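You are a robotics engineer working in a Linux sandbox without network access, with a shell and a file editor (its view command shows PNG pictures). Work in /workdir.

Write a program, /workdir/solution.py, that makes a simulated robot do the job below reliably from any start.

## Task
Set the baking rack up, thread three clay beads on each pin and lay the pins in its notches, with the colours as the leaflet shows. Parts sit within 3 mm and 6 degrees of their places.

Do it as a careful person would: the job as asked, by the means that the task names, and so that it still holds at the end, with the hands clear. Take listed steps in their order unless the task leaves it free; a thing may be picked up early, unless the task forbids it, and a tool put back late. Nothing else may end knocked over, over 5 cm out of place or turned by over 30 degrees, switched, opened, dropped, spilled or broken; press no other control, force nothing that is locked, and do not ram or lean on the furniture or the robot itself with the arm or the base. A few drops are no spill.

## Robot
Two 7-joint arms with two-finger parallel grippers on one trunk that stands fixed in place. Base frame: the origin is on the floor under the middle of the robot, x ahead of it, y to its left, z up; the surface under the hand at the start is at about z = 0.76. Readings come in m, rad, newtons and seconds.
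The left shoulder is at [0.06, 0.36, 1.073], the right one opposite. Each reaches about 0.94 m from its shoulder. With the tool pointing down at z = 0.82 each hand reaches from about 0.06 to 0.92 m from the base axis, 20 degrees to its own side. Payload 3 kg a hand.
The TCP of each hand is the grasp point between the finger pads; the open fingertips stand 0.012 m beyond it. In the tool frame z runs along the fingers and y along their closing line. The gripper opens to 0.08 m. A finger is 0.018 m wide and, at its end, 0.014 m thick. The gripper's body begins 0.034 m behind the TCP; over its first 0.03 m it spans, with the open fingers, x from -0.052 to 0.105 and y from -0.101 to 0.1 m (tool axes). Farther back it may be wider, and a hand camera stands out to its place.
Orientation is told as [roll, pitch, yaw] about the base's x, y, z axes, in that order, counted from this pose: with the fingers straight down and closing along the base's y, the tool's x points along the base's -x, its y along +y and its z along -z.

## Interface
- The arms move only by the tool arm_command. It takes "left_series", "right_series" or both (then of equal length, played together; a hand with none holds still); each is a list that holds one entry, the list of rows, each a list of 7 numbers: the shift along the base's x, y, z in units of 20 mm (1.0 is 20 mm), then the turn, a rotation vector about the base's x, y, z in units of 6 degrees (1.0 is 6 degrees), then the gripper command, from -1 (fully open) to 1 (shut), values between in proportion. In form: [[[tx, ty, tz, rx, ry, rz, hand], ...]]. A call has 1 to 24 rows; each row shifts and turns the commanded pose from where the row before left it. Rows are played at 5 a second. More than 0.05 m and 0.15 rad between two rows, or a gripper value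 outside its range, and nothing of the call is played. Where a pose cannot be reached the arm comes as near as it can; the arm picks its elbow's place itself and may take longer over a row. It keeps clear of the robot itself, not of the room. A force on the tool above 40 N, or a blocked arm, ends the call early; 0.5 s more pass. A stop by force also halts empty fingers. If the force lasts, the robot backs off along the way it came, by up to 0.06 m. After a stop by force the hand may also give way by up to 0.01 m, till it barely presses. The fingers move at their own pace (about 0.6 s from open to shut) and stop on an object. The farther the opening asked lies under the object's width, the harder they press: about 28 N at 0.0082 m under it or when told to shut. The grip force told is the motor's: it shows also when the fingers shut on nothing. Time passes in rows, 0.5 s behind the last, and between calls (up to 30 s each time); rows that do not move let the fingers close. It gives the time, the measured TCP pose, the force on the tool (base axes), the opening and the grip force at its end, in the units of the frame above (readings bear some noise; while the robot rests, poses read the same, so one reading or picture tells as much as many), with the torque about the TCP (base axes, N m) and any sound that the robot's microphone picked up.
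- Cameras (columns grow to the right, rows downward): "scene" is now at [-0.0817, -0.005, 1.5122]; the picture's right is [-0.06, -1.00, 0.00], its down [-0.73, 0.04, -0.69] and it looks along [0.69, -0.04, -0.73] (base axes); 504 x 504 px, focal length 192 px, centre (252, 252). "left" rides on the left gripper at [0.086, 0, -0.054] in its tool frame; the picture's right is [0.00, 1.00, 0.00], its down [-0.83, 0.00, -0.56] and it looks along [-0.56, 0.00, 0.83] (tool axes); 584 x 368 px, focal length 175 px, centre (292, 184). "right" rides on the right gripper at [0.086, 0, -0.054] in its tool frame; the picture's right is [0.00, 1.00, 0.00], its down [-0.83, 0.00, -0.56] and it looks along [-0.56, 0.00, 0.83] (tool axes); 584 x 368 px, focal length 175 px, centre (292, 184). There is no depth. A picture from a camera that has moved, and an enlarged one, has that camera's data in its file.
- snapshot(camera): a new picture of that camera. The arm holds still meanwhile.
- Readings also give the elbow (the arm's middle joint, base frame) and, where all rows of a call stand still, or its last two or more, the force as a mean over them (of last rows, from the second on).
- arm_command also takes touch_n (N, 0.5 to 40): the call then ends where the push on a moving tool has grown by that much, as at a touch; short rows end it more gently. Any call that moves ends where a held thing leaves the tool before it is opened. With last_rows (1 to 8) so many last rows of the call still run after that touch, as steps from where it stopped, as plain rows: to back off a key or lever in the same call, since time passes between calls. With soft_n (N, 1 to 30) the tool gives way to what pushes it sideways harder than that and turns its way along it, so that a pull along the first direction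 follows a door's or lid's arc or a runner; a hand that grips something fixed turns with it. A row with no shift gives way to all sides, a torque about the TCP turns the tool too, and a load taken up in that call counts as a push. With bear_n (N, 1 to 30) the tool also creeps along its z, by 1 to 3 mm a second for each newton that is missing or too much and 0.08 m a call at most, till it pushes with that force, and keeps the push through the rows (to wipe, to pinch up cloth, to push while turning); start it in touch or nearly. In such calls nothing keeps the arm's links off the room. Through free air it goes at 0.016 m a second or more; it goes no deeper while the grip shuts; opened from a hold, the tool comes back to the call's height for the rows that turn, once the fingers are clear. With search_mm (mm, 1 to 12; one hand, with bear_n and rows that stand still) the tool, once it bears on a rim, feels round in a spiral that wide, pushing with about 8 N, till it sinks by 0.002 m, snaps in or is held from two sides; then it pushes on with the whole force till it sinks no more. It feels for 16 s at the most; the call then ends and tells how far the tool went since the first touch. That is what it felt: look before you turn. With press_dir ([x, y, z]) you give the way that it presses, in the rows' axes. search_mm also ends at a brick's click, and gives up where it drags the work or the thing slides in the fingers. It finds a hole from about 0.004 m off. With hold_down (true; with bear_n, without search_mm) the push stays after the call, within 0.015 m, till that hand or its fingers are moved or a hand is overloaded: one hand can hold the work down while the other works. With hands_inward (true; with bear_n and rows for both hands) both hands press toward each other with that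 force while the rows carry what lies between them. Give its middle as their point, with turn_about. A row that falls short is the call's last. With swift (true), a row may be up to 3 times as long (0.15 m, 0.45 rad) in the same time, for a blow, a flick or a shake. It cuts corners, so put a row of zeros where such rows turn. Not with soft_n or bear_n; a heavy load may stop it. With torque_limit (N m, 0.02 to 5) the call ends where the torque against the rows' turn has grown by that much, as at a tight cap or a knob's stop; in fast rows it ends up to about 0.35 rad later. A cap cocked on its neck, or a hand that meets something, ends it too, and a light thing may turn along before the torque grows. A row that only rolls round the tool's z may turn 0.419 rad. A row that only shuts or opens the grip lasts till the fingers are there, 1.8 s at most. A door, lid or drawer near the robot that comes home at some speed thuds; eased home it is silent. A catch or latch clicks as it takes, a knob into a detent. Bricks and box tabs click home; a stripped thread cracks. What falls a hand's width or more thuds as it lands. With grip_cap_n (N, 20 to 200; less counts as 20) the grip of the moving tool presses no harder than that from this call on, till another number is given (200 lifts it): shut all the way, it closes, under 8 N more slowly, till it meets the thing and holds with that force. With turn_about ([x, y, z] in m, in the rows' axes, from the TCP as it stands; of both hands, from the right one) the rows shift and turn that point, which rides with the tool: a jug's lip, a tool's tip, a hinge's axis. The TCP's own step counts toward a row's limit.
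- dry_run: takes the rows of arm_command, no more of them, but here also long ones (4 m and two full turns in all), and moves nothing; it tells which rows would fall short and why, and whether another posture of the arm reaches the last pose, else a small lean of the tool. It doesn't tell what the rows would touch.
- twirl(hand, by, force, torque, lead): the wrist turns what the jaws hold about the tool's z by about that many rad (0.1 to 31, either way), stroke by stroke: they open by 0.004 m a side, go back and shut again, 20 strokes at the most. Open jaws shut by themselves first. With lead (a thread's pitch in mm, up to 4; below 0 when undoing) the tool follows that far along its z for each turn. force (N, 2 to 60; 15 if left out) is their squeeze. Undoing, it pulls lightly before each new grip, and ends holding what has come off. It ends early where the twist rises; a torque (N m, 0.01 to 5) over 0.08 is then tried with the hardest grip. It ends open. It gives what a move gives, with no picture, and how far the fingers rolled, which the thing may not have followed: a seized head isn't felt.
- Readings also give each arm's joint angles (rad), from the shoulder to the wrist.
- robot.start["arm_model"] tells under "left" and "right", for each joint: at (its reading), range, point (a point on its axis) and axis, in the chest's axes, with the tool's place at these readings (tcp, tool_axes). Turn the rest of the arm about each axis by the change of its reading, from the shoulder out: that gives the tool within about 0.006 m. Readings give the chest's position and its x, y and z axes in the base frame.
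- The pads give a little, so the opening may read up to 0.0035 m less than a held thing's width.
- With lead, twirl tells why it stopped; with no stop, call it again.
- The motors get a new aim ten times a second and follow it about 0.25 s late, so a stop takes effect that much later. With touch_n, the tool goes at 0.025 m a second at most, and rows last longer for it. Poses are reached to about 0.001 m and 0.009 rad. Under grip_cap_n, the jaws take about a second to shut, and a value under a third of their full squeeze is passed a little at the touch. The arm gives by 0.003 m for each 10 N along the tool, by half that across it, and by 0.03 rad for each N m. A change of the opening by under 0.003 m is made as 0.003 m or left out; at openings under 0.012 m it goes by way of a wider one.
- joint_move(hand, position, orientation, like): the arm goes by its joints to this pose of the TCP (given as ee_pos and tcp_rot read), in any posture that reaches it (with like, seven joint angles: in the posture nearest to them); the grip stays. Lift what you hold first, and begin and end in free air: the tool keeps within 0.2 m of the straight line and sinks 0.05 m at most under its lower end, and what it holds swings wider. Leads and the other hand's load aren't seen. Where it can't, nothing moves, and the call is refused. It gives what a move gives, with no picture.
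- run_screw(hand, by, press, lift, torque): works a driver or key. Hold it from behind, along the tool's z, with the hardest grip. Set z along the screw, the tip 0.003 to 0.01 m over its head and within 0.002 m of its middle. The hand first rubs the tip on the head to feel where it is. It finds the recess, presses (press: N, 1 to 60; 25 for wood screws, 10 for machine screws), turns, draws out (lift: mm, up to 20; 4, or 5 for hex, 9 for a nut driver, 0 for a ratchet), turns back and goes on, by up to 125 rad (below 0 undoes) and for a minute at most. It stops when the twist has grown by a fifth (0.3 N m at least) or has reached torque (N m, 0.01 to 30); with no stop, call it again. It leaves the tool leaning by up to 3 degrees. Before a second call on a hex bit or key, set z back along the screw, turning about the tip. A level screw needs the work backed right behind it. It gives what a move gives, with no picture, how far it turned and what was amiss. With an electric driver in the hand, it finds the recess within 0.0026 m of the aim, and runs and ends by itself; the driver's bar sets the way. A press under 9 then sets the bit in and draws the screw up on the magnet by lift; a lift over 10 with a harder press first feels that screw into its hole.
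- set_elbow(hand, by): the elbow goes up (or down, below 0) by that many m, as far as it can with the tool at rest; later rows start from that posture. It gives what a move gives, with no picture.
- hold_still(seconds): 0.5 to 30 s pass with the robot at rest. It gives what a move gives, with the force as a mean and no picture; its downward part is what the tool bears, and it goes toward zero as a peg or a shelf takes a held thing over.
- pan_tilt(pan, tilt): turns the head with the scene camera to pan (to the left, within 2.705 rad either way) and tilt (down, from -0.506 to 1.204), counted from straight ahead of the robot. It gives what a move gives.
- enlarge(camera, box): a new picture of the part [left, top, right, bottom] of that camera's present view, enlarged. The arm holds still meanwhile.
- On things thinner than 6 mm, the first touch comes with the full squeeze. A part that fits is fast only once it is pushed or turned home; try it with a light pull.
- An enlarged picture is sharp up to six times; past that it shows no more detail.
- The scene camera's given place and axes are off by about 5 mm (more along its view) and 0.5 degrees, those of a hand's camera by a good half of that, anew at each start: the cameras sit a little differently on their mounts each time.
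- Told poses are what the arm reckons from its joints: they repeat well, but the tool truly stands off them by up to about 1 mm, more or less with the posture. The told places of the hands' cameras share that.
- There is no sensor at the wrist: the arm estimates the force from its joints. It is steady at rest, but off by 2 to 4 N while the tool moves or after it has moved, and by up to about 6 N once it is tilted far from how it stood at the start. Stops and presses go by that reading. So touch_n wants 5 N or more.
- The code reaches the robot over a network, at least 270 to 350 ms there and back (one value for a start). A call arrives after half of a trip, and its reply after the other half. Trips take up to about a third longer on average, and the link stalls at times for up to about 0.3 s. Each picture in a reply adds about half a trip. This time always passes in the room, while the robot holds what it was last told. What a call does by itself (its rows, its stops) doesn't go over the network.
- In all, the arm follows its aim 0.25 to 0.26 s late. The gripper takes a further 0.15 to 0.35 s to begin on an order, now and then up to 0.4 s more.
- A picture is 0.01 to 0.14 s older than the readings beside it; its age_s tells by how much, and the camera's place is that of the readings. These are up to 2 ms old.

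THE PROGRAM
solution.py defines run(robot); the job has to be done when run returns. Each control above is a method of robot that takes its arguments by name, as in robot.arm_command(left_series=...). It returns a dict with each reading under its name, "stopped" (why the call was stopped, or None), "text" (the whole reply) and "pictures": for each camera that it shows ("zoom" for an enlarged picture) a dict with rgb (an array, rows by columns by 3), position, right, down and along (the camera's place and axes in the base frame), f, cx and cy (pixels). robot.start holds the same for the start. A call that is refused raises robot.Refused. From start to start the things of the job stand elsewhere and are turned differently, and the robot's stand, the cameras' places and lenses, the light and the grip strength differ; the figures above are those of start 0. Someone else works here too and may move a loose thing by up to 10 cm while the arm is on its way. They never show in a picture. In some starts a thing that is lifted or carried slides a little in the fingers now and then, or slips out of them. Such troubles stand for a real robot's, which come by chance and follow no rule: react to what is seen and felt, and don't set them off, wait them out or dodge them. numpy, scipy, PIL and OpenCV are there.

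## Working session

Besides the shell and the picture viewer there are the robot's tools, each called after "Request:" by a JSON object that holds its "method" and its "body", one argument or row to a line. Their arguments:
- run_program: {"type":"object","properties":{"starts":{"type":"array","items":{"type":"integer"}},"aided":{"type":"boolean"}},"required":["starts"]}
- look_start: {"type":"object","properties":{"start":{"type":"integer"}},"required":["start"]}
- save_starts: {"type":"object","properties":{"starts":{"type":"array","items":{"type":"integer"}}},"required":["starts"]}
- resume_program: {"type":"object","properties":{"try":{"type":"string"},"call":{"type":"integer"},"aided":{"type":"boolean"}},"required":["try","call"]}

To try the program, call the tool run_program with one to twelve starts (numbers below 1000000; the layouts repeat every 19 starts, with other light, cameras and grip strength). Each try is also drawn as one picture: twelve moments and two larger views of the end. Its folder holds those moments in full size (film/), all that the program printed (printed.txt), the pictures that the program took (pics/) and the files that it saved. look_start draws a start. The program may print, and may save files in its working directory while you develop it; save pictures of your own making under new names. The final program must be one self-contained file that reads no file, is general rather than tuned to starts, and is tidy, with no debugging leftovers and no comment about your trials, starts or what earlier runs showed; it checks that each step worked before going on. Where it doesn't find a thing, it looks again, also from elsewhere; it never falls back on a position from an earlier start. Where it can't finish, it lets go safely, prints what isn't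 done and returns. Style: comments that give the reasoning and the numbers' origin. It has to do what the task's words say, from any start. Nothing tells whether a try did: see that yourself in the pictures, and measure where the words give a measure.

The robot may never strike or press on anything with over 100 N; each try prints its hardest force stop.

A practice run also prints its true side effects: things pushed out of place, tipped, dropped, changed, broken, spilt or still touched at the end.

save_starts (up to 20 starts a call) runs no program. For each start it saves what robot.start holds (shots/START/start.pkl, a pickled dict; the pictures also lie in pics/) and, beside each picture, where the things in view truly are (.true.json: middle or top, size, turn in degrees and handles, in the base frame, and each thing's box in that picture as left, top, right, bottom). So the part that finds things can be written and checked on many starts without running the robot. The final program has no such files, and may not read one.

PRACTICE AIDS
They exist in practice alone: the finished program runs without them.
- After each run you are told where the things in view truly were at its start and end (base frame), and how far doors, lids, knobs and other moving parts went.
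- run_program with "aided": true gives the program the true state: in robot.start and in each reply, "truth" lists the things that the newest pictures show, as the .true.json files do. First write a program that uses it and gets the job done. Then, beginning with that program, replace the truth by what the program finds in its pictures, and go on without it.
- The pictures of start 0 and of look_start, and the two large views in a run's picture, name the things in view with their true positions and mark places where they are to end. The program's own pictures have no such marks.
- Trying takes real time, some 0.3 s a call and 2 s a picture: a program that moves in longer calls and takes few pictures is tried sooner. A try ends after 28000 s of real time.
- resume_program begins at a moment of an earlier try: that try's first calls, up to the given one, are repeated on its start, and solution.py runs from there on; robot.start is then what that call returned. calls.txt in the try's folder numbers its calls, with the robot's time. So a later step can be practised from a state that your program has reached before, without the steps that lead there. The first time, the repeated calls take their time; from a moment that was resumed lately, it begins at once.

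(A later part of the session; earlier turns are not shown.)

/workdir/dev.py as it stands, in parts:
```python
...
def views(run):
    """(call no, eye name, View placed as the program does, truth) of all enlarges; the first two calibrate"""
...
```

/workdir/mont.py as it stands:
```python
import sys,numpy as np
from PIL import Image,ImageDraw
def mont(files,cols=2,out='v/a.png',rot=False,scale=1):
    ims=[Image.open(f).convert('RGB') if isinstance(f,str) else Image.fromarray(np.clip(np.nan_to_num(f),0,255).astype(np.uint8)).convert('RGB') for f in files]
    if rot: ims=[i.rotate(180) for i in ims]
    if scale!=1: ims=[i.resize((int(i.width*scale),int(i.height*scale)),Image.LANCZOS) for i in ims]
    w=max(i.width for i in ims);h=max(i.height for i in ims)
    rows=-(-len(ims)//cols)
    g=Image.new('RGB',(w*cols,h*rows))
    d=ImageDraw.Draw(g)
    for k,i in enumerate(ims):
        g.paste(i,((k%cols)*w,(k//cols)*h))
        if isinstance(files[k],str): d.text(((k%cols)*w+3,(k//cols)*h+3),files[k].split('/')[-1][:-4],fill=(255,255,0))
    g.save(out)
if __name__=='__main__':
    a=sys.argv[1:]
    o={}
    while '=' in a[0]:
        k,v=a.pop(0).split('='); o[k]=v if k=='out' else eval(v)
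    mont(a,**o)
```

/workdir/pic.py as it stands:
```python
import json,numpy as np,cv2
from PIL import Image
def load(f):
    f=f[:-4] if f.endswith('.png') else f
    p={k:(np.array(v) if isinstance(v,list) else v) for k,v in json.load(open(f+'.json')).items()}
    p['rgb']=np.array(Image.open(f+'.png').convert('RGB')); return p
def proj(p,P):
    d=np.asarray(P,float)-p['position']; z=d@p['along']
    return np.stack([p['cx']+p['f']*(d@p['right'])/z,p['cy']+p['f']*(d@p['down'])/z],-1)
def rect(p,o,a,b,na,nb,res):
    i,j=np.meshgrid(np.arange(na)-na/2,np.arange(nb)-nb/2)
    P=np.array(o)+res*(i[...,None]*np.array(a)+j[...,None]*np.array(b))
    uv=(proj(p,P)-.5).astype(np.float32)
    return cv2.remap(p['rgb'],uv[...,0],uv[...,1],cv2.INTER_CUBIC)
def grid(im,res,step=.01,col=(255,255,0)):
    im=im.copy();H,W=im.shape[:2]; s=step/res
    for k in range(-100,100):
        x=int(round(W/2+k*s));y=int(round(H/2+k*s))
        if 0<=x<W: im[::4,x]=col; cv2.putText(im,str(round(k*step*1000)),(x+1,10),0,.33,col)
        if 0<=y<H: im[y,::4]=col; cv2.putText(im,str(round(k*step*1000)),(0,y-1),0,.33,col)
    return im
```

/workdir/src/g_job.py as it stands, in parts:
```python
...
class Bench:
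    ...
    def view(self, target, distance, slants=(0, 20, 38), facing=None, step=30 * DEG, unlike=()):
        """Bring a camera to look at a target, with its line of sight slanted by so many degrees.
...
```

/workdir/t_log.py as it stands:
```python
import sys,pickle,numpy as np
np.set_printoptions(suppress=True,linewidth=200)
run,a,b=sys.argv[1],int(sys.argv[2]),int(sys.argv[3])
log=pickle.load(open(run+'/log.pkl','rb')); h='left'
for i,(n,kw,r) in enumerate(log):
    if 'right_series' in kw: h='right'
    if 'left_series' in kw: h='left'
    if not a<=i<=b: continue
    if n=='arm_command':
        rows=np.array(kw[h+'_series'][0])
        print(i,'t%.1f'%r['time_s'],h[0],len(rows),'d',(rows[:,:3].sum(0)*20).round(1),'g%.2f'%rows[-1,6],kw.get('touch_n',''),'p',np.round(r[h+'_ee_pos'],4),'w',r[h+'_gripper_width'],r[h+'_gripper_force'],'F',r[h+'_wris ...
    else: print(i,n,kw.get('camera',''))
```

Request:
{"method": "run_program", "body": {
  "starts": [58,40,42,43,45,46,50,52,53,54,55,56],
  "aided": true
}}

```text
start 58: the program ran to its end; ended at 1066 s after 604 calls; force stops 0; side effects: none; picture: runs/024_start58/film.png
truly, at the start (base frame, m): notched rack side middle [0.635, 0.265, 0.797], turned -90.0 degrees; notched rack side middle [0.635, 0.225, 0.797], turned -90.0 degrees; bead pin middle [0.57, 0.15, 0.835], turned -90.0 degrees; clay bead middle [0.448, -0.086, 0.77], turned 68.0 degrees; clay bead middle [0.583, -0.247, 0.779], turned -13.0 degrees; clay bead middle [0.553, -0.056, 0.779], turned 36.0 degrees; bead pin middle [0.635, 0.15, 0.835], turned -90.0 degrees; clay bead middle [0.506, 0.018, 0.779], turned -9.0 degrees; clay bead middle [0.509, -0.236, 0.779], turned 46.0 degrees; clay bead middle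 [0.508, -0.068, 0.779], turned -38.0 degrees; bead pin middle [0.7, 0.15, 0.835], turned -90.0 degrees; clay bead middle [0.776, -0.299, 0.77], turned -49.0 degrees; clay bead middle [0.631, -0.224, 0.779], turned -76.0 degrees; clay bead middle [0.635, -0.113, 0.779], turned 73.0 degrees; bead board middle [0.62, 0.01, 0.775], turned -90.0 degrees; baking rack base middle [0.66, 0.01, 0.776], turned -90.0 degrees
truly, at the end (base frame, m): notched rack side middle [0.66, 0.048, 0.797], turned -90.0 degrees; notched rack side middle [0.66, -0.029, 0.797], turned -90.0 degrees; bead pin middle [0.62, 0.009, 0.809], turned 180.0 degrees; clay bead middle [0.7, 0.03, 0.809], turned 179.0 degrees; clay bead middle [0.7, 0.01, 0.809], turned 179.0 degrees; clay bead middle [0.7, -0.011, 0.809], turned 179.0 degrees; bead pin middle [0.66, 0.01, 0.809], turned 180.0 degrees; clay bead middle [0.66, 0.03, 0.809], turned 180.0 degrees; clay bead middle [0.66, 0.01, 0.809], turned 180.0 degrees; clay bead middle [0.66, -0.01, 0.809], turned 180.0 degrees; bead pin middle [0.7, 0.009, 0.809], turned 179.0 degrees; clay bead middle [0.621, 0.031, 0.809], turned 180.0 degrees; clay bead middle [0.62, 0.01, 0.809], turned 180.0 degrees; clay bead middle [0.62, -0.011, 0.809], turned 180.0 degrees

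start 40: the program ran to its end; ended at 1134 s after 662 calls; force stops 0; side effects: none; picture: runs/024_start40/film.png
truly, at the start (base frame, m): notched rack side middle [0.485, 0.615, 0.797], turned -90.0 degrees; notched rack side middle [0.485, 0.575, 0.797], turned -90.0 degrees; bead pin middle [0.42, 0.5, 0.835], turned -90.0 degrees; clay bead middle [0.362, 0.432, 0.779], turned 54.0 degrees; clay bead middle [0.422, 0.273, 0.779], turned 84.0 degrees; clay bead middle [0.306, 0.272, 0.77], turned 167.0 degrees; bead pin middle [0.485, 0.5, 0.835], turned -90.0 degrees; clay bead middle [0.361, 0.309, 0.779], turned 23.0 degrees; clay bead middle [0.5, 0.114, 0.779], turned -38.0 degrees; clay bead middle [0.59, 0.07, 0.779], turned 62.0 degrees; bead pin middle [0.55, 0.5, 0.835], turned -90.0 degrees; clay bead middle [0.544, 0.461, 0.779], turned 144.0 degrees; clay bead middle [0.445, 0.098, 0.779], turned -109.0 degrees; clay bead middle [0.497, 0.065, 0.779], turned 75.0 degrees; bead board middle [0.47, 0.36, 0.775], turned -90.0 degrees; baking rack base middle [0.51, 0.36, 0.776], turned -90.0 degrees
truly, at the end (base frame, m): notched rack side middle [0.51, 0.398, 0.797], turned -90.0 degrees; notched rack side middle [0.51, 0.322, 0.797], turned -90.0 degrees; bead pin middle [0.47, 0.359, 0.809], turned -180.0 degrees; clay bead middle [0.549, 0.38, 0.809], turned 0.0 degrees; clay bead middle [0.549, 0.359, 0.809], turned 0.0 degrees; clay bead middle [0.549, 0.339, 0.809], turned -180.0 degrees; bead pin middle [0.509, 0.359, 0.809], turned 0.0 degrees; clay bead middle [0.509, 0.379, 0.809], turned 0.0 degrees; clay bead middle [0.509, 0.359, 0.809], turned 0.0 degrees; clay bead middle [0.509, 0.339, 0.809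], turned 172.0 degrees; bead pin middle [0.549, 0.359, 0.809], turned -180.0 degrees; clay bead middle [0.469, 0.38, 0.809], turned 0.0 degrees; clay bead middle [0.469, 0.36, 0.809], turned -180.0 degrees; clay bead middle [0.47, 0.34, 0.809], turned 0.0 degrees
truly, parts that move: kitchen scale tare button slides from 0 (shut) to 2 (open) mm: -0 at the start, -0 to -0 on the way, -0 at the end
Trying again: bead 1 of the far pin does not go onto its pin.
Trying again: bead 1 of the far pin does not go onto its pin.

start 42: the program ran to its end; ended at 957 s after 554 calls; force stops 0; side effects: none; picture: runs/024_start42/film.png
truly, at the start (base frame, m): notched rack side middle [0.813, 0.127, 0.797], turned -135.0 degrees; notched rack side middle [0.785, 0.099, 0.797], turned -135.0 degrees; bead pin middle [0.686, 0.092, 0.835], turned -135.0 degrees; clay bead middle [0.528, -0.102, 0.779], turned 32.0 degrees; clay bead middle [0.558, -0.216, 0.779], turned -156.0 degrees; clay bead middle [0.481, -0.093, 0.779], turned 120.0 degrees; bead pin middle [0.732, 0.046, 0.835], turned -135.0 degrees; clay bead middle [0.455, -0.286, 0.779], turned 163.0 degrees; clay bead middle [0.451, -0.03, 0.779], turned 86.0 degrees; clay bead middle [0.479, -0.231, 0.779], turned 133.0 degrees; bead pin middle [0.778, 0.0, 0.835], turned -135.0 degrees; clay bead middle [0.504, -0.307, 0.779], turned 167.0 degrees; clay bead middle [0.472, 0.054, 0.77], turned -146.0 degrees; bead board middle [0.622, -0.042, 0.775], turned -135.0 degrees; burnt clay offcut middle [0.611, -0.506, 0.764], turned -83.0 degrees; burnt clay offcut middle [0.651, -0.495, 0.766], turned -135.0 degrees
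truly, at the end (base frame, m): notched rack side middle [0.678, -0.043, 0.797], turned -135.0 degrees; notched rack side middle [0.623, -0.098, 0.797], turned -135.0 degrees; bead pin middle [0.622, -0.043, 0.809], turned -45.0 degrees; clay bead middle [0.693, -0.085, 0.809], turned 136.0 degrees; clay bead middle [0.678, -0.099, 0.809], turned 136.0 degrees; clay bead middle [0.664, -0.113, 0.809], turned -44.0 degrees; bead pin middle [0.65, -0.071, 0.809], turned 135.0 degrees; clay bead middle [0.665, -0.056, 0.809], turned -45.0 degrees; clay bead middle [0.651, -0.071, 0.809], turned 135.0 degrees; clay bead middle [0.636, -0.085, 0.809], turned 135.0 degrees; bead pin middle [0.678, -0.099, 0.809], turned 136.0 degrees; clay bead middle [0.637, -0.028, 0.809], turned -45.0 degrees; clay bead middle [0.622, -0.043, 0.809], turned -45.0 degrees; clay bead middle [0.608, -0.057, 0.809], turned 136.0 degrees; kitchen scale tare button middle [0.445, -0.876, 0.929], slid to -0.0 (shut 0.0, open 0.002)
truly, parts that move: kitchen scale tare button slides from 0 (shut) to 2 (open) mm: -0 at the start, -0 to -0 on the way, -0 at the end

start 43: the program ran to its end; ended at 1313 s after 716 calls; force stops 0; side effects: none; picture: runs/024_start43/film.png
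truly, at the start (base frame, m): notched rack side middle [0.435, 0.665, 0.797], turned -90.0 degrees; notched rack side middle [0.435, 0.625, 0.797], turned -90.0 degrees; bead pin middle [0.37, 0.55, 0.835], turned -90.0 degrees; clay bead middle [0.494, 0.177, 0.779], turned -9.0 degrees; clay bead middle [0.315, 0.407, 0.779], turned 110.0 degrees; clay bead middle [0.461, 0.593, 0.779], turned -153.0 degrees; bead pin middle [0.435, 0.55, 0.835], turned -90.0 degrees; clay bead middle [0.612, 0.16, 0.77], turned 151.0 degrees; clay bead middle [0.354, 0.224, 0.779], turned 23.0 degrees; bead pin middle [0.5, 0.55, 0.835], turned -90.0 degrees; clay bead middle [0.284, 0.449, 0.779], turned 171.0 degrees; clay bead middle [0.503, 0.118, 0.779], turned -32.0 degrees; clay bead middle [0.297, 0.189, 0.779], turned -101.0 degrees; bead board middle [0.42, 0.41, 0.775], turned -90.0 degrees; baking rack base middle [0.46, 0.41, 0.776], turned -90.0 degrees; bead rack leaflet middle [0.707, 0.467, 0.893], turned -91.0 degrees
truly, at the end (base frame, m): notched rack side middle [0.46, 0.449, 0.797], turned -90.0 degrees; notched rack side middle [0.46, 0.371, 0.797], turned -90.0 degrees; bead pin middle [0.419, 0.408, 0.809], turned -180.0 degrees; clay bead middle [0.5, 0.431, 0.809], turned 0.0 degrees; clay bead middle [0.5, 0.41, 0.809], turned 180.0 degrees; clay bead middle [0.5, 0.39, 0.809], turned 180.0 degrees; bead pin middle [0.46, 0.409, 0.809], turned -180.0 degrees; clay bead middle [0.459, 0.429, 0.809], turned 0.0 degrees; clay bead middle [0.46, 0.409, 0.809], turned -180.0 degrees; clay bead middle [0.46, 0.389, 0.809], turned -180.0 degrees; bead pin middle [0.5, 0.409, 0.809], turned 0.0 degrees; clay bead middle [0.419, 0.431, 0.809], turned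 -180.0 degrees; clay bead middle [0.419, 0.409, 0.809], turned -180.0 degrees; clay bead middle [0.42, 0.389, 0.809], turned 0.0 degrees
Trying again: bead 3 of the near pin does not go onto its pin.
Trying again: bead 3 of the near pin does not go onto its pin.
Trying again: the near pin is not to be seen in the hand.
Trying again: the near pin is not to be seen in the hand.
Trying again: the near pin is not to be seen in the hand.
Trying again: the near pin does not go into its hole.
Trying again: the left hand does not reach its pose.

start 45: the program ran to its end; ended at 1045 s after 562 calls; force stops 0; side effects: none; picture: runs/024_start45/film.png
truly, at the start (base frame, m): notched rack side middle [0.849, 0.092, 0.797], turned -135.0 degrees; notched rack side middle [0.82, 0.064, 0.797], turned -135.0 degrees; bead pin middle [0.721, 0.057, 0.835], turned -135.0 degrees; clay bead middle [0.614, 0.075, 0.779], turned 169.0 degrees; clay bead middle [0.619, 0.01, 0.779], turned 24.0 degrees; clay bead middle [0.382, -0.174, 0.779], turned 41.0 degrees; bead pin middle [0.767, 0.011, 0.835], turned -135.0 degrees; clay bead middle [0.544, 0.005, 0.779], turned -15.0 degrees; clay bead middle [0.508, -0.025, 0.779], turned 35.0 degrees; clay bead middle [0.547, -0.206, 0.779], turned 98.0 degrees; bead pin middle [0.813, -0.035, 0.835], turned -135.0 degrees; clay bead middle [0.518, -0.278, 0.779], turned -59.0 degrees; clay bead middle [0.613, -0.242, 0.779], turned -86.0 degrees; clay bead middle [0.42, -0.253, 0.779], turned -66.0 degrees; baking rack base middle [0.686, -0.106, 0.776], turned -135.0 degrees; bead board middle [0.658, -0.078, 0.775], turned -135.0 degrees
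truly, at the end (base frame, m): notched rack side middle [0.713, -0.078, 0.797], turned -135.0 degrees; notched rack side middle [0.659, -0.133, 0.797], turned -135.0 degrees; bead pin middle [0.722, 0.054, 0.835], turned -135.0 degrees; clay bead middle [0.813, -0.035, 0.813], turned -145.0 degrees; clay bead middle [0.813, -0.035, 0.833], turned 71.0 degrees; clay bead middle [0.813, -0.035, 0.853], turned -107.0 degrees; bead pin middle [0.767, 0.008, 0.835], turned -135.0 degrees; clay bead middle [0.767, 0.009, 0.813], turned -61.0 degrees; clay bead middle [0.766, 0.008, 0.833], turned -11.0 degrees; clay bead middle [0.767, 0.007, 0.853], turned 153.0 degrees; bead pin middle [0.813, -0.035, 0.835], turned -135.0 degrees; clay bead middle [0.721, 0.055, 0.813], turned -103.0 degrees; clay bead middle [0.721, 0.054, 0.833], turned 7.0 degrees; baking rack base middle [0.686, -0.106, 0.776], turned -135.0 degrees; bead board middle [0.658, -0.078, 0.775], turned -135.0 degrees; bead rack leaflet middle [0.825, -0.302, 0.893], turned -133.0 degrees
Trying again: no hand can carry the far pin to the rack.
Trying again: no hand can carry the far pin to the rack.
Trying again: no hand can carry the far pin to the rack.
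Trying again: no hand can carry the far pin to the rack.
Trying again: no hand can carry the far pin to the rack.
Trying again: no hand can carry the far pin to the rack.
Trying again: no hand can carry the far pin to the rack.
Trying again: the left hand does not reach its pose.
Trying again: no hand can carry the far pin to the rack.
Trying again: no hand can carry the far pin to the rack.
"solution.py", line 1937, in run
    Job(robot).do()
    ~~~~~~~~~~~~~^^
  File "solution.py", line 1932, in do
    self.insist(self.lay, pin)
    ~~~~~~~~~~~^^^^^^^^^^^^^^^
  File "solution.py", line 1919, in insist
    raise Trouble("a step keeps failing")
<run_path>.Trouble: a step keeps failing

start 46: the program ran to its end; ended at 928 s after 533 calls; force stops 0; side effects: none; picture: runs/024_start46/film.png
truly, at the start (base frame, m): notched rack side middle [0.848, 0.163, 0.797], turned -135.0 degrees; notched rack side middle [0.82, 0.135, 0.797], turned -135.0 degrees; bead pin middle [0.721, 0.127, 0.835], turned -135.0 degrees; clay bead middle [0.361, -0.172, 0.77], turned -56.0 degrees; clay bead middle [0.466, -0.027, 0.779], turned -16.0 degrees; clay bead middle [0.57, 0.016, 0.779], turned -90.0 degrees; bead pin middle [0.767, 0.081, 0.835], turned -135.0 degrees; clay bead middle [0.472, -0.231, 0.779], turned -66.0 degrees; clay bead middle [0.601, 0.132, 0.779], turned 136.0 degrees; clay bead middle [0.535, -0.213, 0.779], turned -9.0 degrees; bead pin middle [0.813, 0.035, 0.835], turned -135.0 degrees; clay bead middle [0.53, -0.293, 0.779], turned 2.0 degrees; clay bead middle [0.49, 0.088, 0.77], turned 24.0 degrees; clay bead middle [0.52, -0.149, 0.779], turned 72.0 degrees; bead board middle [0.658, -0.007, 0.775], turned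 -135.0 degrees; baking rack base middle [0.686, -0.035, 0.776], turned -135.0 degrees
truly, at the end (base frame, m): notched rack side middle [0.713, -0.008, 0.797], turned -135.0 degrees; notched rack side middle [0.659, -0.062, 0.797], turned -135.0 degrees; bead pin middle [0.657, -0.008, 0.809], turned 135.0 degrees; clay bead middle [0.728, -0.049, 0.809], turned 135.0 degrees; clay bead middle [0.714, -0.063, 0.809], turned 136.0 degrees; clay bead middle [0.7, -0.078, 0.809], turned 135.0 degrees; bead pin middle [0.686, -0.035, 0.809], turned 135.0 degrees; clay bead middle [0.701, -0.021, 0.809], turned -45.0 degrees; clay bead middle [0.687, -0.035, 0.809], turned 135.0 degrees; clay bead middle [0.673, -0.049, 0.809], turned -45.0 degrees; bead pin middle [0.714, -0.064, 0.809], turned 135.0 degrees; clay bead middle [0.672, 0.007, 0.809], turned -45.0 degrees; clay bead middle [0.658, -0.008, 0.809], turned -45.0 degrees; clay bead middle [0.644, -0.022, 0.809], turned 135.0 degrees; kitchen scale tare button middle [0.48, -0.841, 0.929], slid to -0.0 (shut 0.0, open 0.002)
truly, parts that move: kitchen scale tare button slides from 0 (shut) to 2 (open) mm: -0 at the start, -0 to -0 on the way, -0 at the end

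start 50: the program ran to its end; ended at 969 s after 580 calls; force stops 0; side effects: none; picture: runs/024_start50/film.png
truly, at the start (base frame, m): notched rack side middle [0.813, 0.198, 0.797], turned -135.0 degrees; notched rack side middle [0.785, 0.17, 0.797], turned -135.0 degrees; bead pin middle [0.686, 0.163, 0.835], turned -135.0 degrees; clay bead middle [0.315, -0.051, 0.77], turned 50.0 degrees; clay bead middle [0.634, 0.129, 0.779], turned -115.0 degrees; clay bead middle [0.357, -0.212, 0.77], turned -38.0 degrees; bead pin middle [0.732, 0.117, 0.835], turned -135.0 degrees; clay bead middle [0.421, -0.214, 0.77], turned 139.0 degrees; clay bead middle [0.474, 0.03, 0.779], turned 104.0 degrees; clay bead middle [0.559, 0.121, 0.779], turned -108.0 degrees; bead pin middle [0.778, 0.071, 0.835], turned -135.0 degrees; clay bead middle [0.424, 0.019, 0.779], turned -159.0 degrees; clay bead middle [0.353, -0.114, 0.779], turned 162.0 degrees; clay bead middle [0.491, -0.025, 0.779], turned -154.0 degrees; baking rack base middle [0.651, 0.0, 0.776], turned -135.0 degrees; burnt clay offcut middle [0.611, -0.435, 0.764], turned -83.0 degrees
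truly, at the end (base frame, m): notched rack side middle [0.678, 0.027, 0.797], turned -135.0 degrees; notched rack side middle [0.623, -0.027, 0.797], turned -135.0 degrees; bead pin middle [0.621, 0.027, 0.809], turned 135.0 degrees; clay bead middle [0.693, -0.015, 0.809], turned -45.0 degrees; clay bead middle [0.679, -0.029, 0.809], turned 136.0 degrees; clay bead middle [0.665, -0.043, 0.809], turned 135.0 degrees; bead pin middle [0.65, -0.001, 0.809], turned 135.0 degrees; clay bead middle [0.664, 0.014, 0.809], turned 135.0 degrees; clay bead middle [0.65, 0.0, 0.809], turned 135.0 degrees; clay bead middle [0.636, -0.014, 0.809], turned 135.0 degrees; bead pin middle [0.679, -0.029, 0.809], turned 135.0 degrees; clay bead middle [0.636, 0.042, 0.809], turned 135.0 degrees; clay bead middle [0.622, 0.028, 0.809], turned -45.0 degrees; clay bead middle [0.607, 0.014, 0.809], turned 135.0 degrees; kitchen scale tare button middle [0.445, -0.805, 0.929], slid to -0.0 (shut 0.0, open 0.002)
truly, parts that move: kitchen scale tare button slides from 0 (shut) to 2 (open) mm: -0 at the start, -0 to -0 on the way, -0 at the end
Trying again: bead 3 of the far pin does not go onto its pin.
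Trying again: bead 3 of the far pin does not go onto its pin.

start 52: the program ran to its end; ended at 974 s after 561 calls; force stops 0; side effects: none; picture: runs/024_start52/film.png
truly, at the start (base frame, m): notched rack side middle [0.884, 0.198, 0.797], turned -135.0 degrees; notched rack side middle [0.856, 0.17, 0.797], turned -135.0 degrees; bead pin middle [0.757, 0.163, 0.835], turned -135.0 degrees; clay bead middle [0.584, -0.031, 0.779], turned -99.0 degrees; clay bead middle [0.662, 0.119, 0.779], turned 61.0 degrees; clay bead middle [0.636, 0.154, 0.779], turned 48.0 degrees; bead pin middle [0.803, 0.117, 0.835], turned -135.0 degrees; clay bead middle [0.678, 0.171, 0.779], turned -17.0 degrees; clay bead middle [0.458, -0.115, 0.779], turned -146.0 degrees; bead pin middle [0.849, 0.071, 0.835], turned -135.0 degrees; clay bead middle [0.542, 0.032, 0.779], turned -120.0 degrees; clay bead middle [0.619, 0.048, 0.779], turned 180.0 degrees; clay bead middle [0.504, -0.278, 0.77], turned 95.0 degrees; bead rack leaflet middle [0.893, -0.165, 0.893], turned -134.0 degrees; baking rack base middle [0.721, 0.0, 0.776], turned -135.0 degrees; bead board middle [0.693, 0.028, 0.775], turned -135.0 degrees
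truly, at the end (base frame, m): notched rack side middle [0.749, 0.027, 0.797], turned -135.0 degrees; notched rack side middle [0.694, -0.027, 0.797], turned -135.0 degrees; bead pin middle [0.692, 0.027, 0.809], turned 135.0 degrees; clay bead middle [0.763, -0.014, 0.809], turned 135.0 degrees; clay bead middle [0.749, -0.029, 0.809], turned -45.0 degrees; clay bead middle [0.735, -0.043, 0.809], turned -45.0 degrees; bead pin middle [0.721, -0.001, 0.809], turned 135.0 degrees; clay bead middle [0.735, 0.014, 0.809], turned 135.0 degrees; clay bead middle [0.721, 0.0, 0.809], turned -45.0 degrees; clay bead middle [0.707, -0.015, 0.809], turned 135.0 degrees; bead pin middle [0.749, -0.029, 0.809], turned 135.0 degrees; clay bead middle [0.708, 0.042, 0.809], turned -45.0 degrees; clay bead middle [0.693, 0.028, 0.809], turned 135.0 degrees; clay bead middle [0.678, 0.013, 0.809], turned 135.0 degrees

start 53: the program ran to its end; ended at 86 s after 43 calls; force stops 0; side effects: none; picture: runs/024_start53/film.png
truly, at the start (base frame, m): notched rack side middle [0.635, 0.265, 0.797], turned -90.0 degrees; notched rack side middle [0.635, 0.225, 0.797], turned -90.0 degrees; bead pin middle [0.57, 0.15, 0.835], turned -90.0 degrees; clay bead middle [0.509, 0.039, 0.779], turned 156.0 degrees; clay bead middle [0.635, -0.218, 0.779], turned -15.0 degrees; clay bead middle [0.716, -0.265, 0.779], turned 29.0 degrees; bead pin middle [0.635, 0.15, 0.835], turned -90.0 degrees; clay bead middle [0.458, -0.155, 0.77], turned 7.0 degrees; clay bead middle [0.51, -0.275, 0.779], turned -24.0 degrees; clay bead middle [0.455, -0.276, 0.77], turned 91.0 degrees; bead pin middle [0.7, 0.15, 0.835], turned -90.0 degrees; clay bead middle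 [0.705, -0.203, 0.779], turned 61.0 degrees; clay bead middle [0.657, -0.107, 0.779], turned 172.0 degrees; clay bead middle [0.576, -0.098, 0.779], turned -43.0 degrees; baking rack base middle [0.66, 0.01, 0.776], turned -90.0 degrees; bead board middle [0.62, 0.01, 0.775], turned -90.0 degrees
truly, at the end (base frame, m): notched rack side middle [0.635, 0.265, 0.797], turned -90.0 degrees; notched rack side middle [0.635, 0.225, 0.797], turned -90.0 degrees; bead pin middle [0.57, 0.15, 0.835], turned -90.0 degrees; clay bead middle [0.509, 0.039, 0.779], turned 156.0 degrees; clay bead middle [0.635, -0.218, 0.779], turned -15.0 degrees; clay bead middle [0.716, -0.265, 0.779], turned 29.0 degrees; bead pin middle [0.635, 0.15, 0.835], turned -90.0 degrees; clay bead middle [0.458, -0.155, 0.77], turned 7.0 degrees; clay bead middle [0.51, -0.275, 0.779], turned -24.0 degrees; clay bead middle [0.455, -0.276, 0.77], turned 91.0 degrees; bead pin middle [0.7, 0.15, 0.835], turned -90.0 degrees; clay bead middle [0.705, -0.203, 0.779], turned 61.0 degrees; clay bead middle [0.657, -0.107, 0.779], turned 172.0 degrees; clay bead middle [0.576, -0.098, 0.779], turned -43.0 degrees
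ose.at_height(pose.p[2]), pose]))
    ~~~~~~~~^^^^^^^^^^^^^^^^^^^^^^^^^^^^^^^^^^^^^^^^^^^^^^^^^^^^^^^^^^^^^^^^^^^^^^^^^^^^^^^^^^^^^^^
  File "solution.py", line 245, in move
    raise Trouble(f"the {self.name} hand does not reach its pose")
<run_path>.Trouble: the right hand does not reach its pose

start 54: the program ran to its end; ended at 1037 s after 573 calls; force stops 0; side effects: none; picture: runs/024_start54/film.png
truly, at the start (base frame, m): notched rack side middle [0.884, 0.198, 0.797], turned -135.0 degrees; notched rack side middle [0.856, 0.17, 0.797], turned -135.0 degrees; bead pin middle [0.757, 0.163, 0.835], turned -135.0 degrees; clay bead middle [0.659, 0.185, 0.779], turned 115.0 degrees; clay bead middle [0.587, -0.011, 0.779], turned 37.0 degrees; clay bead middle [0.542, -0.037, 0.779], turned 60.0 degrees; bead pin middle [0.803, 0.117, 0.835], turned -135.0 degrees; clay bead middle [0.631, 0.052, 0.779], turned 36.0 degrees; clay bead middle [0.419, -0.141, 0.77], turned 58.0 degrees; clay bead middle [0.586, 0.097, 0.779], turned 122.0 degrees; bead pin middle [0.849, 0.071, 0.835], turned -135.0 degrees; clay bead middle [0.514, -0.135, 0.779], turned -5.0 degrees; clay bead middle [0.541, -0.32, 0.77], turned 120.0 degrees; clay bead middle [0.613, 0.152, 0.779], turned -22.0 degrees; baking rack base middle [0.721, 0.0, 0.776], turned -135.0 degrees; bead rack leaflet middle [0.919, -0.169, 0.893], turned -136.0 degrees
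truly, at the end (base frame, m): notched rack side middle [0.748, 0.027, 0.797], turned -135.0 degrees; notched rack side middle [0.694, -0.027, 0.797], turned -135.0 degrees; bead pin middle [0.693, 0.028, 0.809], turned 135.0 degrees; clay bead middle [0.764, -0.014, 0.809], turned -45.0 degrees; clay bead middle [0.75, -0.028, 0.809], turned -45.0 degrees; clay bead middle [0.736, -0.043, 0.809], turned -45.0 degrees; bead pin middle [0.721, 0.0, 0.809], turned 135.0 degrees; clay bead middle [0.735, 0.014, 0.809], turned 135.0 degrees; clay bead middle [0.721, 0.0, 0.809], turned -45.0 degrees; clay bead middle [0.707, -0.014, 0.809], turned 134.0 degrees; bead pin middle [0.749, -0.029, 0.809], turned 135.0 degrees; clay bead middle [0.707, 0.043, 0.809], turned -45.0 degrees; clay bead middle [0.693, 0.029, 0.809], turned 135.0 degrees; clay bead middle [0.679, 0.015, 0.809], turned 135.0 degrees

start 55: the program ran to its end; ended at 1027 s after 586 calls; force stops 0; side effects: none; picture: runs/024_start55/film.png
truly, at the start (base frame, m): notched rack side middle [0.884, 0.198, 0.797], turned -135.0 degrees; notched rack side middle [0.856, 0.17, 0.797], turned -135.0 degrees; bead pin middle [0.757, 0.163, 0.835], turned -135.0 degrees; clay bead middle [0.612, 0.029, 0.779], turned -129.0 degrees; clay bead middle [0.636, -0.091, 0.779], turned 57.0 degrees; clay bead middle [0.525, -0.081, 0.779], turned 147.0 degrees; bead pin middle [0.803, 0.117, 0.835], turned -135.0 degrees; clay bead middle [0.595, -0.241, 0.779], turned 27.0 degrees; clay bead middle [0.402, -0.072, 0.779], turned -64.0 degrees; clay bead middle [0.481, 0.044, 0.77], turned 119.0 degrees; bead pin middle [0.849, 0.071, 0.835], turned -135.0 degrees; clay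 bead middle [0.583, 0.147, 0.77], turned 72.0 degrees; clay bead middle [0.461, -0.147, 0.779], turned 174.0 degrees; clay bead middle [0.523, -0.146, 0.779], turned -56.0 degrees; baking rack base middle [0.721, 0.0, 0.776], turned -135.0 degrees; bead board middle [0.693, 0.028, 0.775], turned -135.0 degrees
truly, at the end (base frame, m): notched rack side middle [0.748, 0.027, 0.797], turned -135.0 degrees; notched rack side middle [0.694, -0.027, 0.797], turned -135.0 degrees; bead pin middle [0.693, 0.028, 0.809], turned 135.0 degrees; clay bead middle [0.764, -0.013, 0.809], turned 135.0 degrees; clay bead middle [0.75, -0.028, 0.809], turned -54.0 degrees; clay bead middle [0.736, -0.042, 0.809], turned -44.0 degrees; bead pin middle [0.721, -0.001, 0.809], turned 135.0 degrees; clay bead middle [0.736, 0.013, 0.809], turned -45.0 degrees; clay bead middle [0.722, -0.001, 0.809], turned -45.0 degrees; clay bead middle [0.707, -0.015, 0.809], turned 135.0 degrees; bead pin middle [0.749, -0.029, 0.809], turned 135.0 degrees; clay bead middle [0.707, 0.043, 0.809], turned -45.0 degrees; clay bead middle [0.693, 0.028, 0.809], turned 135.0 degrees; clay bead middle [0.679, 0.014, 0.809], turned -46.0 degrees

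start 56: the program ran to its end; ended at 971 s after 579 calls; force stops 0; side effects: none; picture: runs/024_start56/film.png
truly, at the start (base frame, m): notched rack side middle [0.813, 0.127, 0.797], turned -135.0 degrees; notched rack side middle [0.785, 0.099, 0.797], turned -135.0 degrees; bead pin middle [0.686, 0.092, 0.835], turned -135.0 degrees; clay bead middle [0.477, -0.005, 0.779], turned 117.0 degrees; clay bead middle [0.506, 0.027, 0.779], turned -8.0 degrees; clay bead middle [0.407, -0.01, 0.77], turned 32.0 degrees; bead pin middle [0.732, 0.046, 0.835], turned -135.0 degrees; clay bead middle [0.422, -0.336, 0.77], turned -60.0 degrees; clay bead middle [0.462, -0.188, 0.779], turned 42.0 degrees; clay bead middle [0.528, -0.029, 0.779], turned -148.0 degrees; bead pin middle [0.778, 0.0, 0.835], turned -135.0 degrees; clay bead middle [0.588, 0.078, 0.779], turned 79.0 degrees; clay bead middle [0.418, -0.213, 0.779], turned -52.0 degrees; clay bead middle [0.596, -0.163, 0.779], turned -150.0 degrees; bead rack leaflet middle [0.799, -0.273, 0.893], turned -132.0 degrees; baking rack base middle [0.651, -0.071, 0.776], turned -135.0 degrees
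truly, at the end (base frame, m): notched rack side middle [0.678, -0.043, 0.797], turned -135.0 degrees; notched rack side middle [0.624, -0.098, 0.797], turned -135.0 degrees; bead pin middle [0.622, -0.042, 0.809], turned -45.0 degrees; clay bead middle [0.693, -0.085, 0.809], turned 135.0 degrees; clay bead middle [0.679, -0.099, 0.809], turned -45.0 degrees; clay bead middle [0.664, -0.113, 0.809], turned 135.0 degrees; bead pin middle [0.65, -0.072, 0.809], turned 135.0 degrees; clay bead middle [0.666, -0.056, 0.809], turned 135.0 degrees; clay bead middle [0.65, -0.071, 0.809], turned -45.0 degrees; clay bead middle [0.636, -0.085, 0.809], turned 135.0 degrees; bead pin middle [0.678, -0.099, 0.809], turned 135.0 degrees; clay bead middle [0.636, -0.027, 0.809], turned 135.0 degrees; clay bead middle [0.621, -0.043, 0.809], turned -45.0 degrees; clay bead middle [0.607, -0.057, 0.809], turned 135.0 degrees; kitchen scale tare button middle [0.445, -0.876, 0.929], slid to -0.0 (shut 0.0, open 0.002)
truly, parts that move: kitchen scale tare button slides from 0 (shut) to 2 (open) mm: -0 at the start, -0 to -0 on the way, -0 at the end
```

```bash
cd /workdir && F='bead fit|pin fit|side fit|base fit|untwist|^  File|^    '; echo 53; cat runs/024_start53/dbg.txt | cut -c1-160 | grep -v -E "^    |^  File" | head -20; python3 t_log.py runs/024_start53 1 43 | cut -c1-120 | grep -v dry_run; for s in 40 43 50; do echo == $s; grep -v -E "side fit|base fit|untwist|bead fit" runs/024_start$s/dbg.txt | grep -B5 -A4 "onto its pin" | cut -c1-160; done
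```

```text
53
  untwist right [-0.6 -0.9 -0.5  2.5 -0.4  1.4  0.4]
   board fit [0.81 0.99 1.  ]
   board fit [0.81 0.97 0.99]
   leaflet [0.2 0.1 0.2 0.3 0.  0.4 0.2 0.2 0.3]
  untwist left [-0.  -1.3 -0.8  2.4 -0.8  1.8  0.8]
  untwist right [-1.1 -0.7 -0.2  2.5 -0.1  1.4  0.1]
Traceback (most recent call last):
<run_path>.Trouble: the right hand does not reach its pose

1 enlarge left
2 enlarge right
4 t7.6 r 20 d [-486.2 -459.5  118.4] g-1.00  p [ 0.1454 -0.6784  1.1531] w 0.08 0.1 F [-0.5, 0.8, -1.0]  
5 joint_move 
7 t12.7 l 9 d [176.9  26.4 -90.7] g-1.00  p [0.6839 0.2254 0.991 ] w 0.08 0.0 F [-2.3, 0.2, -0.5]  
8 enlarge left
10 t15.7 l 5 d [ -0.2  -6.3 -50. ] g-1.00  p [0.6842 0.2192 0.9413] w 0.08 0.0 F [-1.5, 2.0, -0.2]  
11 enlarge left
13 t20.1 l 12 d [  51.9 -321.9   39. ] g-1.00  p [ 0.736  -0.1036  0.98  ] w 0.08 0.1 F [-0.5, 0.1, 0.8]  
14 enlarge left
16 t26.8 l 24 d [-542.8  719.1  159. ] g-1.00  p [0.1924 0.6166 1.1382] w 0.08 0.1 F [-0.7, -0.2, 0.4]  
17 t28.5 l 4 d [-47.2  62.5  13.8] g-1.00  p [0.1459 0.679  1.1529] w 0.08 0.1 F [-2.7, -1.0, -0.2]  
18 joint_move 
20 t37.1 r 21 d [ 601.2  341.9 -179.2] g-1.00  p [ 0.7464 -0.3369  0.9724] w 0.08 0.0 F [-0.5, 0.4, 0.2]  
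21 enlarge right
23 t40.8 r 9 d [-220.    -0.1    0. ] g-1.00  p [ 0.5266 -0.3376  0.9731] w 0.08 0.1 F [-0.8, 1.0, -0.6]  
24 enlarge right
26 t44.6 r 10 d [ -0.1 245.    0. ] g-1.00  p [ 0.5264 -0.0921  0.973 ] w 0.08 0.0 F [0.2, 1.5, -1.3]  
27 enlarge right
29 t50.9 r 22 d [-380.8 -586.4  179.3] g-1.00  p [ 0.1459 -0.6788  1.1514] w 0.08 0.1 F [-0.2, 1.2, 0.0]  
30 joint_move 
32 t58.3 r 24 d [ 600.8  586.3 -179.7] g-1.00  p [ 0.7458 -0.0937  0.9724] w 0.08 0.0 F [-1.5, -0.3, -1.8]  
33 t59.3 r 1 d [0. 0. 0.] g-1.00  p [ 0.7462 -0.0939  0.9723] w 0.08 0.1 F [-1.9, -0.1, -1.9]  
34 enlarge right
36 t66.0 r 24 d [-265.3    2.2    0. ] g-1.00  p [ 0.4815 -0.0915  0.9724] w 0.08 0.1 F [-1.1, 1.5, -0.4]  
37 t71.8 r 24 d [167.6 299.1   0. ] g-1.00  p [0.6479 0.2068 0.9726] w 0.08 0.0 F [-0.4, 0.4, -0.5]  
38 t72.8 r 1 d [0. 0. 0.] g-1.00  p [0.648  0.2065 0.9726] w 0.08 0.1 F [-0.5, 0.6, -0.4]  
39 enlarge right
41 t80.4 r 24 d [-330.6 -583.5  117.8] g-1.00  p [ 0.3173 -0.377   1.09  ] w 0.08 0.1 F [-0.5, 0.7, -0.2]  
42 t84.1 r 14 d [-172.5 -304.4   61.5] g-1.00  p [ 0.1447 -0.6813  1.1509] w 0.08 0.1 F [0.0, -0.1, 0.1]  
43 t85.7 r 4 d [0. 0. 0.] g-1.00  p [ 0.1448 -0.6812  1.1509] w 0.08 0.1 F [0.1, -0.1, 0.1]  
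== 40
  side 1 at [ 0.2 -0.1 -1.5] [ 0.3 -0.2  0.1]
bead 1 of the far pin left tilt 40 open 0.03
   pin fit [ 0.2  1.9 -1.3  0.2  0.2] [0.71 0.58 0.96 0.67]
  in hand [-1.2  0.3  0.3] [14.5 -0.  18.6]
  thread tilt 64 touched True [ 0.8 -0.  18.8] [-2.5 -1.8 -1.2]
TROUBLE bead 1 of the far pin does not go onto its pin 202.4 [-0.135  0.041  0.132]
   pin fit [ 0.5  1.3 -1.1  0.9  0.6] [0.79 0.42 0.96 1.  ]
  in hand [ 0.2  0.  -0.1] [-1.4  0.5 -2.6]
  thread tilt 61 touched True [-0.7 -0.3 18.1] [-1.2 -0.8  2.7]
TROUBLE bead 1 of the far pin does not go onto its pin 226.1 [-0.147  0.043  0.132]
   pin fit [ 0.8  1.4 -0.8  1.   1.1] [0.88 0.92 0.79 0.75]
  in hand [ 0.6 -0.1  0.4] [-14.3   1.1 -16.9]
  thread tilt 39 touched False [-0.   0.2  0.8] [-0.5 -1.8  0.4]
bead 2 of the far pin left tilt 16 open 0.03
== 43
  thread tilt -16 touched False [0.6 0.1 0.2] [-0.9 -1.9  0.9]
bead 3 of the near pin left tilt 28 open 0.03
   pin fit [ 0.3  0.8 -0.9 -0.2  0.4] [0.83 0.92 0.79 0.42]
  in hand [-0.9  0.1  4.1] [12.1 -0.8  8.6]
  thread tilt 43 touched True [-0.3  0.1 16.6] [-0.2  0.5  0. ]
TROUBLE bead 3 of the near pin does not go onto its pin 812.2 [-0.134 -0.086  0.133]
   pin fit [ 0.7  1.7 -1.8 -0.5  0.1] [0.92 0.83 0.75 0.75]
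  in hand [ 0.6 -0.  -0.6] [ 1.6 -1.   1.5]
  thread tilt 45 touched True [ 0.1 -0.3 19. ] [0.1 0.1 0.9]
TROUBLE bead 3 of the near pin does not go onto its pin 835.4 [-0.137 -0.082  0.134]
   pin fit [ 0.8  1.2 -1.5  0.   1.6] [0.96 0.75 0.83 0.58]
  in hand [ 1.2  0.2 -0.3] [-11.9  -2.9  -8.9]
  thread tilt 30 touched False [-0.1  0.1  0.5] [-0.1 -1.   1.2]
  base [-1.3  0.4  0.9] -0.0
== 50
  thread tilt 0 touched False [0.2 0.2 0.6] [1.4 0.8 1.8]
bead 3 of the far pin left tilt -15 open 0.04
   pin fit [-0.4  1.7 -0.1 -0.9  1. ] [0.88 0.67 0.92 0.75]
  in hand [ 1.5  0.1 -0.1] [-15.7  -3.4 -25.9]
  thread tilt 44 touched True [ 1.  -0.6 21.5] [ 0.8  0.  -0.4]
TROUBLE bead 3 of the far pin does not go onto its pin 324.1 [-0.136  0.041  0.131]
   pin fit [-0.6  2.2 -0.  -0.8  2.7] [0.83 1.   1.   0.67]
  in hand [-2.4  0.1  2.2] [3.5 2.4 3.6]
  thread tilt 49 touched True [ 0.4 -0.6 17.8] [0.3 1.6 0.7]
TROUBLE bead 3 of the far pin does not go onto its pin 344.8 [-0.135  0.037  0.13 ]
   pin fit [-0.8  1.9 -0.3 -0.2  1.3] [0.79 1.   1.   0.42]
  in hand [ 0.3 -0.  -1.2] [12.3  0.8 23. ]
  thread tilt 75 touched False [-0.   0.   0.9] [4.4 0.6 2.5]
bead 1 of the middle pin left tilt 0 open 0.04
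```

```bash
cd /workdir && grep -v -E "side fit|base fit|untwist|bead fit" runs/024_start43/dbg.txt | sed -n '/^pin 2/,$p' | cut -c1-230 | head -50; echo; grep -v -E "side fit|base fit|untwist|bead fit" runs/024_start45/dbg.txt | tail -48 | head -16 | cut -c1-200
```

```text
pin 2 left -35
  base [-1.1  0.6  0.1] -0.2
   skewer fit [5.2 2.8 3.2 4.2 3.8 3.8 3.7 3.2 3.2 3.6 1.8 2.3] [-1.4 -0.7  2.1 -5.8 14.1 -0.2 -0.2  0.1  0.1] [0.4 0.5 0.6 0.2 0.6 1.  0.1 0.5 0.6 0.4 0.4]
TROUBLE the near pin is not to be seen in the hand 1055.2 [ 0.057 -0.04   0.061]
  base [-1.1  0.5  0.2] -0.1
   skewer fit [5.2 3.5 3.1 4.3 4.  3.5 3.5 3.  3.5 3.7 2.3 1.9] [-1.4 -0.8  2.1 -3.2 23.1 -0.2 -0.3  0.1  0.2] [0.5 0.5 0.6 0.1 0.6 0.9 0.  0.5 0.5 0.5 0.5]
TROUBLE the near pin is not to be seen in the hand 1061.7 [ 0.057 -0.039  0.061]
  base [-1.3  0.5  0. ] -0.0
   skewer fit [5.1 3.4 3.2 4.3 4.3 3.4 3.9 3.3 3.1 3.8 2.1 1.9] [-1.4 -0.7  2.1 -7.4  7.9 -0.1 -0.2  0.1  0.1] [0.3 0.5 0.6 0.2 0.6 0.9 0.2 0.5 0.6 0.5 0.2]
TROUBLE the near pin is not to be seen in the hand 1068.0 [ 0.057 -0.039  0.061]
   skewer fit [8.2 3.4 3.7 4.9 4.3 3.9 4.3 4.1 4.1 3.4 2.7 2.4] [ -0.9  -1.8  -1.2 -56.7  25.3   0.3  -0.2   0.2   0.1] [0.5 0.6 0.6 0.6 0.6 1.  1.  0.6 1.  0.6 1. ]
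  pin in hand [-1.   1.2  1.8] [-2.6 -1.5  1.9]
  stand [ 0.2 -0.1 17.6]
  stand [ 2.8  0.5 17.6]
  stand [ 1.8  2.5 17.3]
  stand [-1.4  2.1 17.8]
  stand [-2.8  0.  17.8]
  stand [-1.1 -2.4 17.6]
  stand [ 1.3 -2.2 17.8]
TROUBLE the near pin does not go into its hole 1118.8 [-0.142 -0.089  0.134]
   skewer fit [6.9 3.6 2.7 4.2 4.1 4.  3.4 3.7 4.5 3.5 2.4 3.2] [ 0.8  0.2 -1.4  3.3 28.7  0.3  0.1 -0.2  0.1] [0.5 0.5 0.8 0.4 0.6 0.9 1.  0.5 0.5 0.1 1. ]
  pin in hand [ 0.2  1.1 -1.1] [-0.5 -1.5  0.4]
  stand [ 0.6 -0.9 19.4]
  stand [ 2.9  0.3 19.2]
  stand [1.2 2.3 1.1]
  base [-1.2  0.7  0. ] -0.1
   skewer fit [0.8 0.8 0.8 1.  1.  1.2 0.9 0.9 0.8] [ 0.3  1.3 -0.5  5.6 -5.4 -0.7 -0.1  0.1 -0.3] [0.  0.  0.1 0.1 0.2 0.1 0.2 0.1 0.  0.  0.4]
  base [-0.9  0.5  0.3] 0.0
   skewer fit [0.7 0.3 0.3 1.  1.  1.  0.7 0.8 0.5] [ 1.1 -0.1  0.1 -1.2  0.6 -0.7  0.1  0.  -0.3] [0.  0.  0.1 0.  0.  0.  0.2 0.1 0.  0.  0.6]
  base [-1.6  0.6 -0.2] 0.1
   pin fit [ 0.4  0.9 -0.8  0.9  0.3] [0.75 1.   0.96 0.33]
pin 2 left -35
  base [-1.5  0.4  0.3] -0.1
   skewer fit [7.3 4.  3.4 5.1 4.8 5.  3.3 3.1 3.1 5.8 2.4 2.7] [-0.5 -0.3  2.5  9.4 43.3 -0.  -0.1 -0.1  0.2] [0.5 0.5 0.6 0.7 0.8 0.9 0.7 0.7 0.5 0.4 1. ]
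  pin in hand [-1.7  0.3  1.9] [-2.  -0.5  1.5]
  lay touched False [ 1.   0.2 -0.6] [ 0.2 -2.1 -0.9]
  base [-1.2  0.8  0.2] -0.0
   skewer fit [6.6 6.9 3.7 5.2 2.4 3.1 3.1 4.7 5. ] [ 1.3  1.2  2.  -1.1 12.7 -2.6 -0.4 -0.3  0. ] [0.6 0.5 0.5 0.5 0.5 0.8 0.6 0.8 0.8 0.9 0.5]
  laid 2 [ 1.3 -1.2 -2. ] [ 0.1 -0.7] [-0.3 -1.1 -1.8]
TROUBLE the left hand does not reach its pose 1260.4 [-0.019 -0.038  0.077]
  base [-1.3  0.5  0.3] -0.1
   skewer fit [6.3 6.3 3.9 5.2 3.  3.2 3.1 5.2 5.3] [ 1.3  1.   1.7 -5.3  4.6  0.5  0.1 -0.1  0.2] [0.5 0.5 0.5 0.5 0.5 0.7 0.5 0.8 0.8 0.6 0.4]
  laid 2 [ 1.3 -1.  -1.7] [ 0.3 -0.3] [-0.1 -1.3 -2. ]
  slide 1 2.3 left [1.2 0.2 0. ]
  slid False [ 1.4 -0.3  0.2] [-1.  -1.6 -1.9]
  base [-1.1  0.7  0.2] -0.1
   skewer fit [6.5 6.6 6.4 5.  6.6 2.8 2.9 5.1 5.2] [ 1.4  1.3  1.9 -5.8  6.1 -1.5 -1.4  0.4  0.6] [0.6 0.6 0.5 0.4 0.6 0.7 0.5 0.6 0.8 0.9 0.4]
  laid 2 [ 1.4 -1.3 -1.9] [ 0.3 -0.4] [-0.   0.8  0. ]
  base [-1.2  0.8 -0.5] -0.0
   skewer fit [7.5 7.4 3.5 6.8 2.5 3.1 2.3 5.7 6.1] [0.6 1.2 1.2 4.  3.6 1.7 0.1 0.2 0.2] [0.9 1.  0.5 0.8 1.  0.6 0.5 0.5 0.8 0.9 0.1]

bead 3 of the near pin left tilt 0 open 0.04
   pin fit [ 0.4  0.4 -0.9  1.4  0.6] [1.   1.   0.92 0.92]
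  in hand [-0.5 -0.  -0.4] [-0. -0.  0.]
  thread tilt 0 touched False [ 0.3 -0.1  0.3] [-0.4  0.2 -0.6]
  base [-0.   0.3  1. ] 0.1
   pin fit [-0.   0.2 -0.1  1.1 -0.5] [0.96 0.75 1.   1.  ]
TROUBLE no hand can carry the far pin to the rack 774.9 [-0.142  0.049  0.186]
  base [-0.5 -0.5  0.3] -0.1
   pin fit [ 0.1  0.2 -0.6  0.2 -0.1] [1.   0.58 1.   1.  ]
TROUBLE no hand can carry the far pin to the rack 807.5 [-0.147  0.046  0.186]
  base [0.7 0.1 0.6] -0.2
   pin fit [ 0.1 -1.1 -0.7  0.8 -1.2] [0.96 0.67 0.96 1.  ]
TROUBLE no hand can carry the far pin to the rack 831.1 [-0.148  0.044  0.186]
  base [0.9 0.3 0.4] -0.2
   pin fit [-0.4 -1.1 -0.1 -0.1 -1.5] [1.  0.5 1.  1. ]
TROUBLE no hand can carry the far pin to the rack 842.7 [-0.149  0.039  0.187]
```

```bash
cd /workdir && cat > t1.py <<'E'
import dev; from dev import *
dev._quiet=True
ims=[]
def when(log,i): return [log[k][2]['time_s'] for k in range(i,-1,-1) if 'time_s' in log[k][2]][0]
for s,a,b in ((40,185,200),(43,795,810),(50,305,322),(43,1050,1056),(43,1225,1256)):
    run=f'runs/024_start{s}'; S=views(run); log=pickle.load(open(run+'/log.pkl','rb'))
    sh=[sh for sh in S if a<when(log,sh.i)<b][-1]; print(s,sh.i,when(log,sh.i)); ims.append(sh.view.rgb)
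    if s==43 and a==1050: ims.append([x for x in S if x.i==sh.i-1][0].view.rgb)
mont(ims,3)
E
python3 t1.py; grep -B1 -E "  in hand" runs/024_start{40,43,50}/dbg.txt | grep -B1 -E "14.5|12.1|15.7" | cut -c1-200
```

```text
40 120 192.1
43 419 800.7
50 186 314.4
43 573 1055.2
43 681 1246.9
runs/024_start40/dbg.txt-   bead fit [1.4 1.4 1.4 1.4 0.3 1.4 1.4 1.4 0.3 1.4 1.3 0.6 0.8 0.3 0.6 1.  0.9 0.4 1.4 1.4 1.4 1.4 0.4 1.4 1.4 1.4 0.3] 0.5
runs/024_start40/dbg.txt:  in hand [-1.2  0.3  0.3] [14.5 -0.  18.6]
--
runs/024_start43/dbg.txt-   bead fit [1.4 1.4 0.3 1.4 1.4 1.  0.4 1.4 0.3 0.6 1.4 0.3 1.3 1.3 0.7 0.3 0.8 0.3 1.4 1.4 0.6 1.4 1.4 0.6 0.4 1.4 0.5] 0.46
runs/024_start43/dbg.txt:  in hand [-0.9  0.1  4.1] [12.1 -0.8  8.6]
--
runs/024_start50/dbg.txt-   bead fit [1.4 1.4 0.6 1.3 0.4 1.4 1.4 1.4 0.4 1.5 1.4 0.9 1.5 0.5 1.3 1.2 1.4 0.4 1.5 0.6 1.2 0.8 0.5 1.2 1.1 1.  0.5] 0.5
runs/024_start50/dbg.txt:  in hand [ 1.5  0.1 -0.1] [-15.7  -3.4 -25.9]
```

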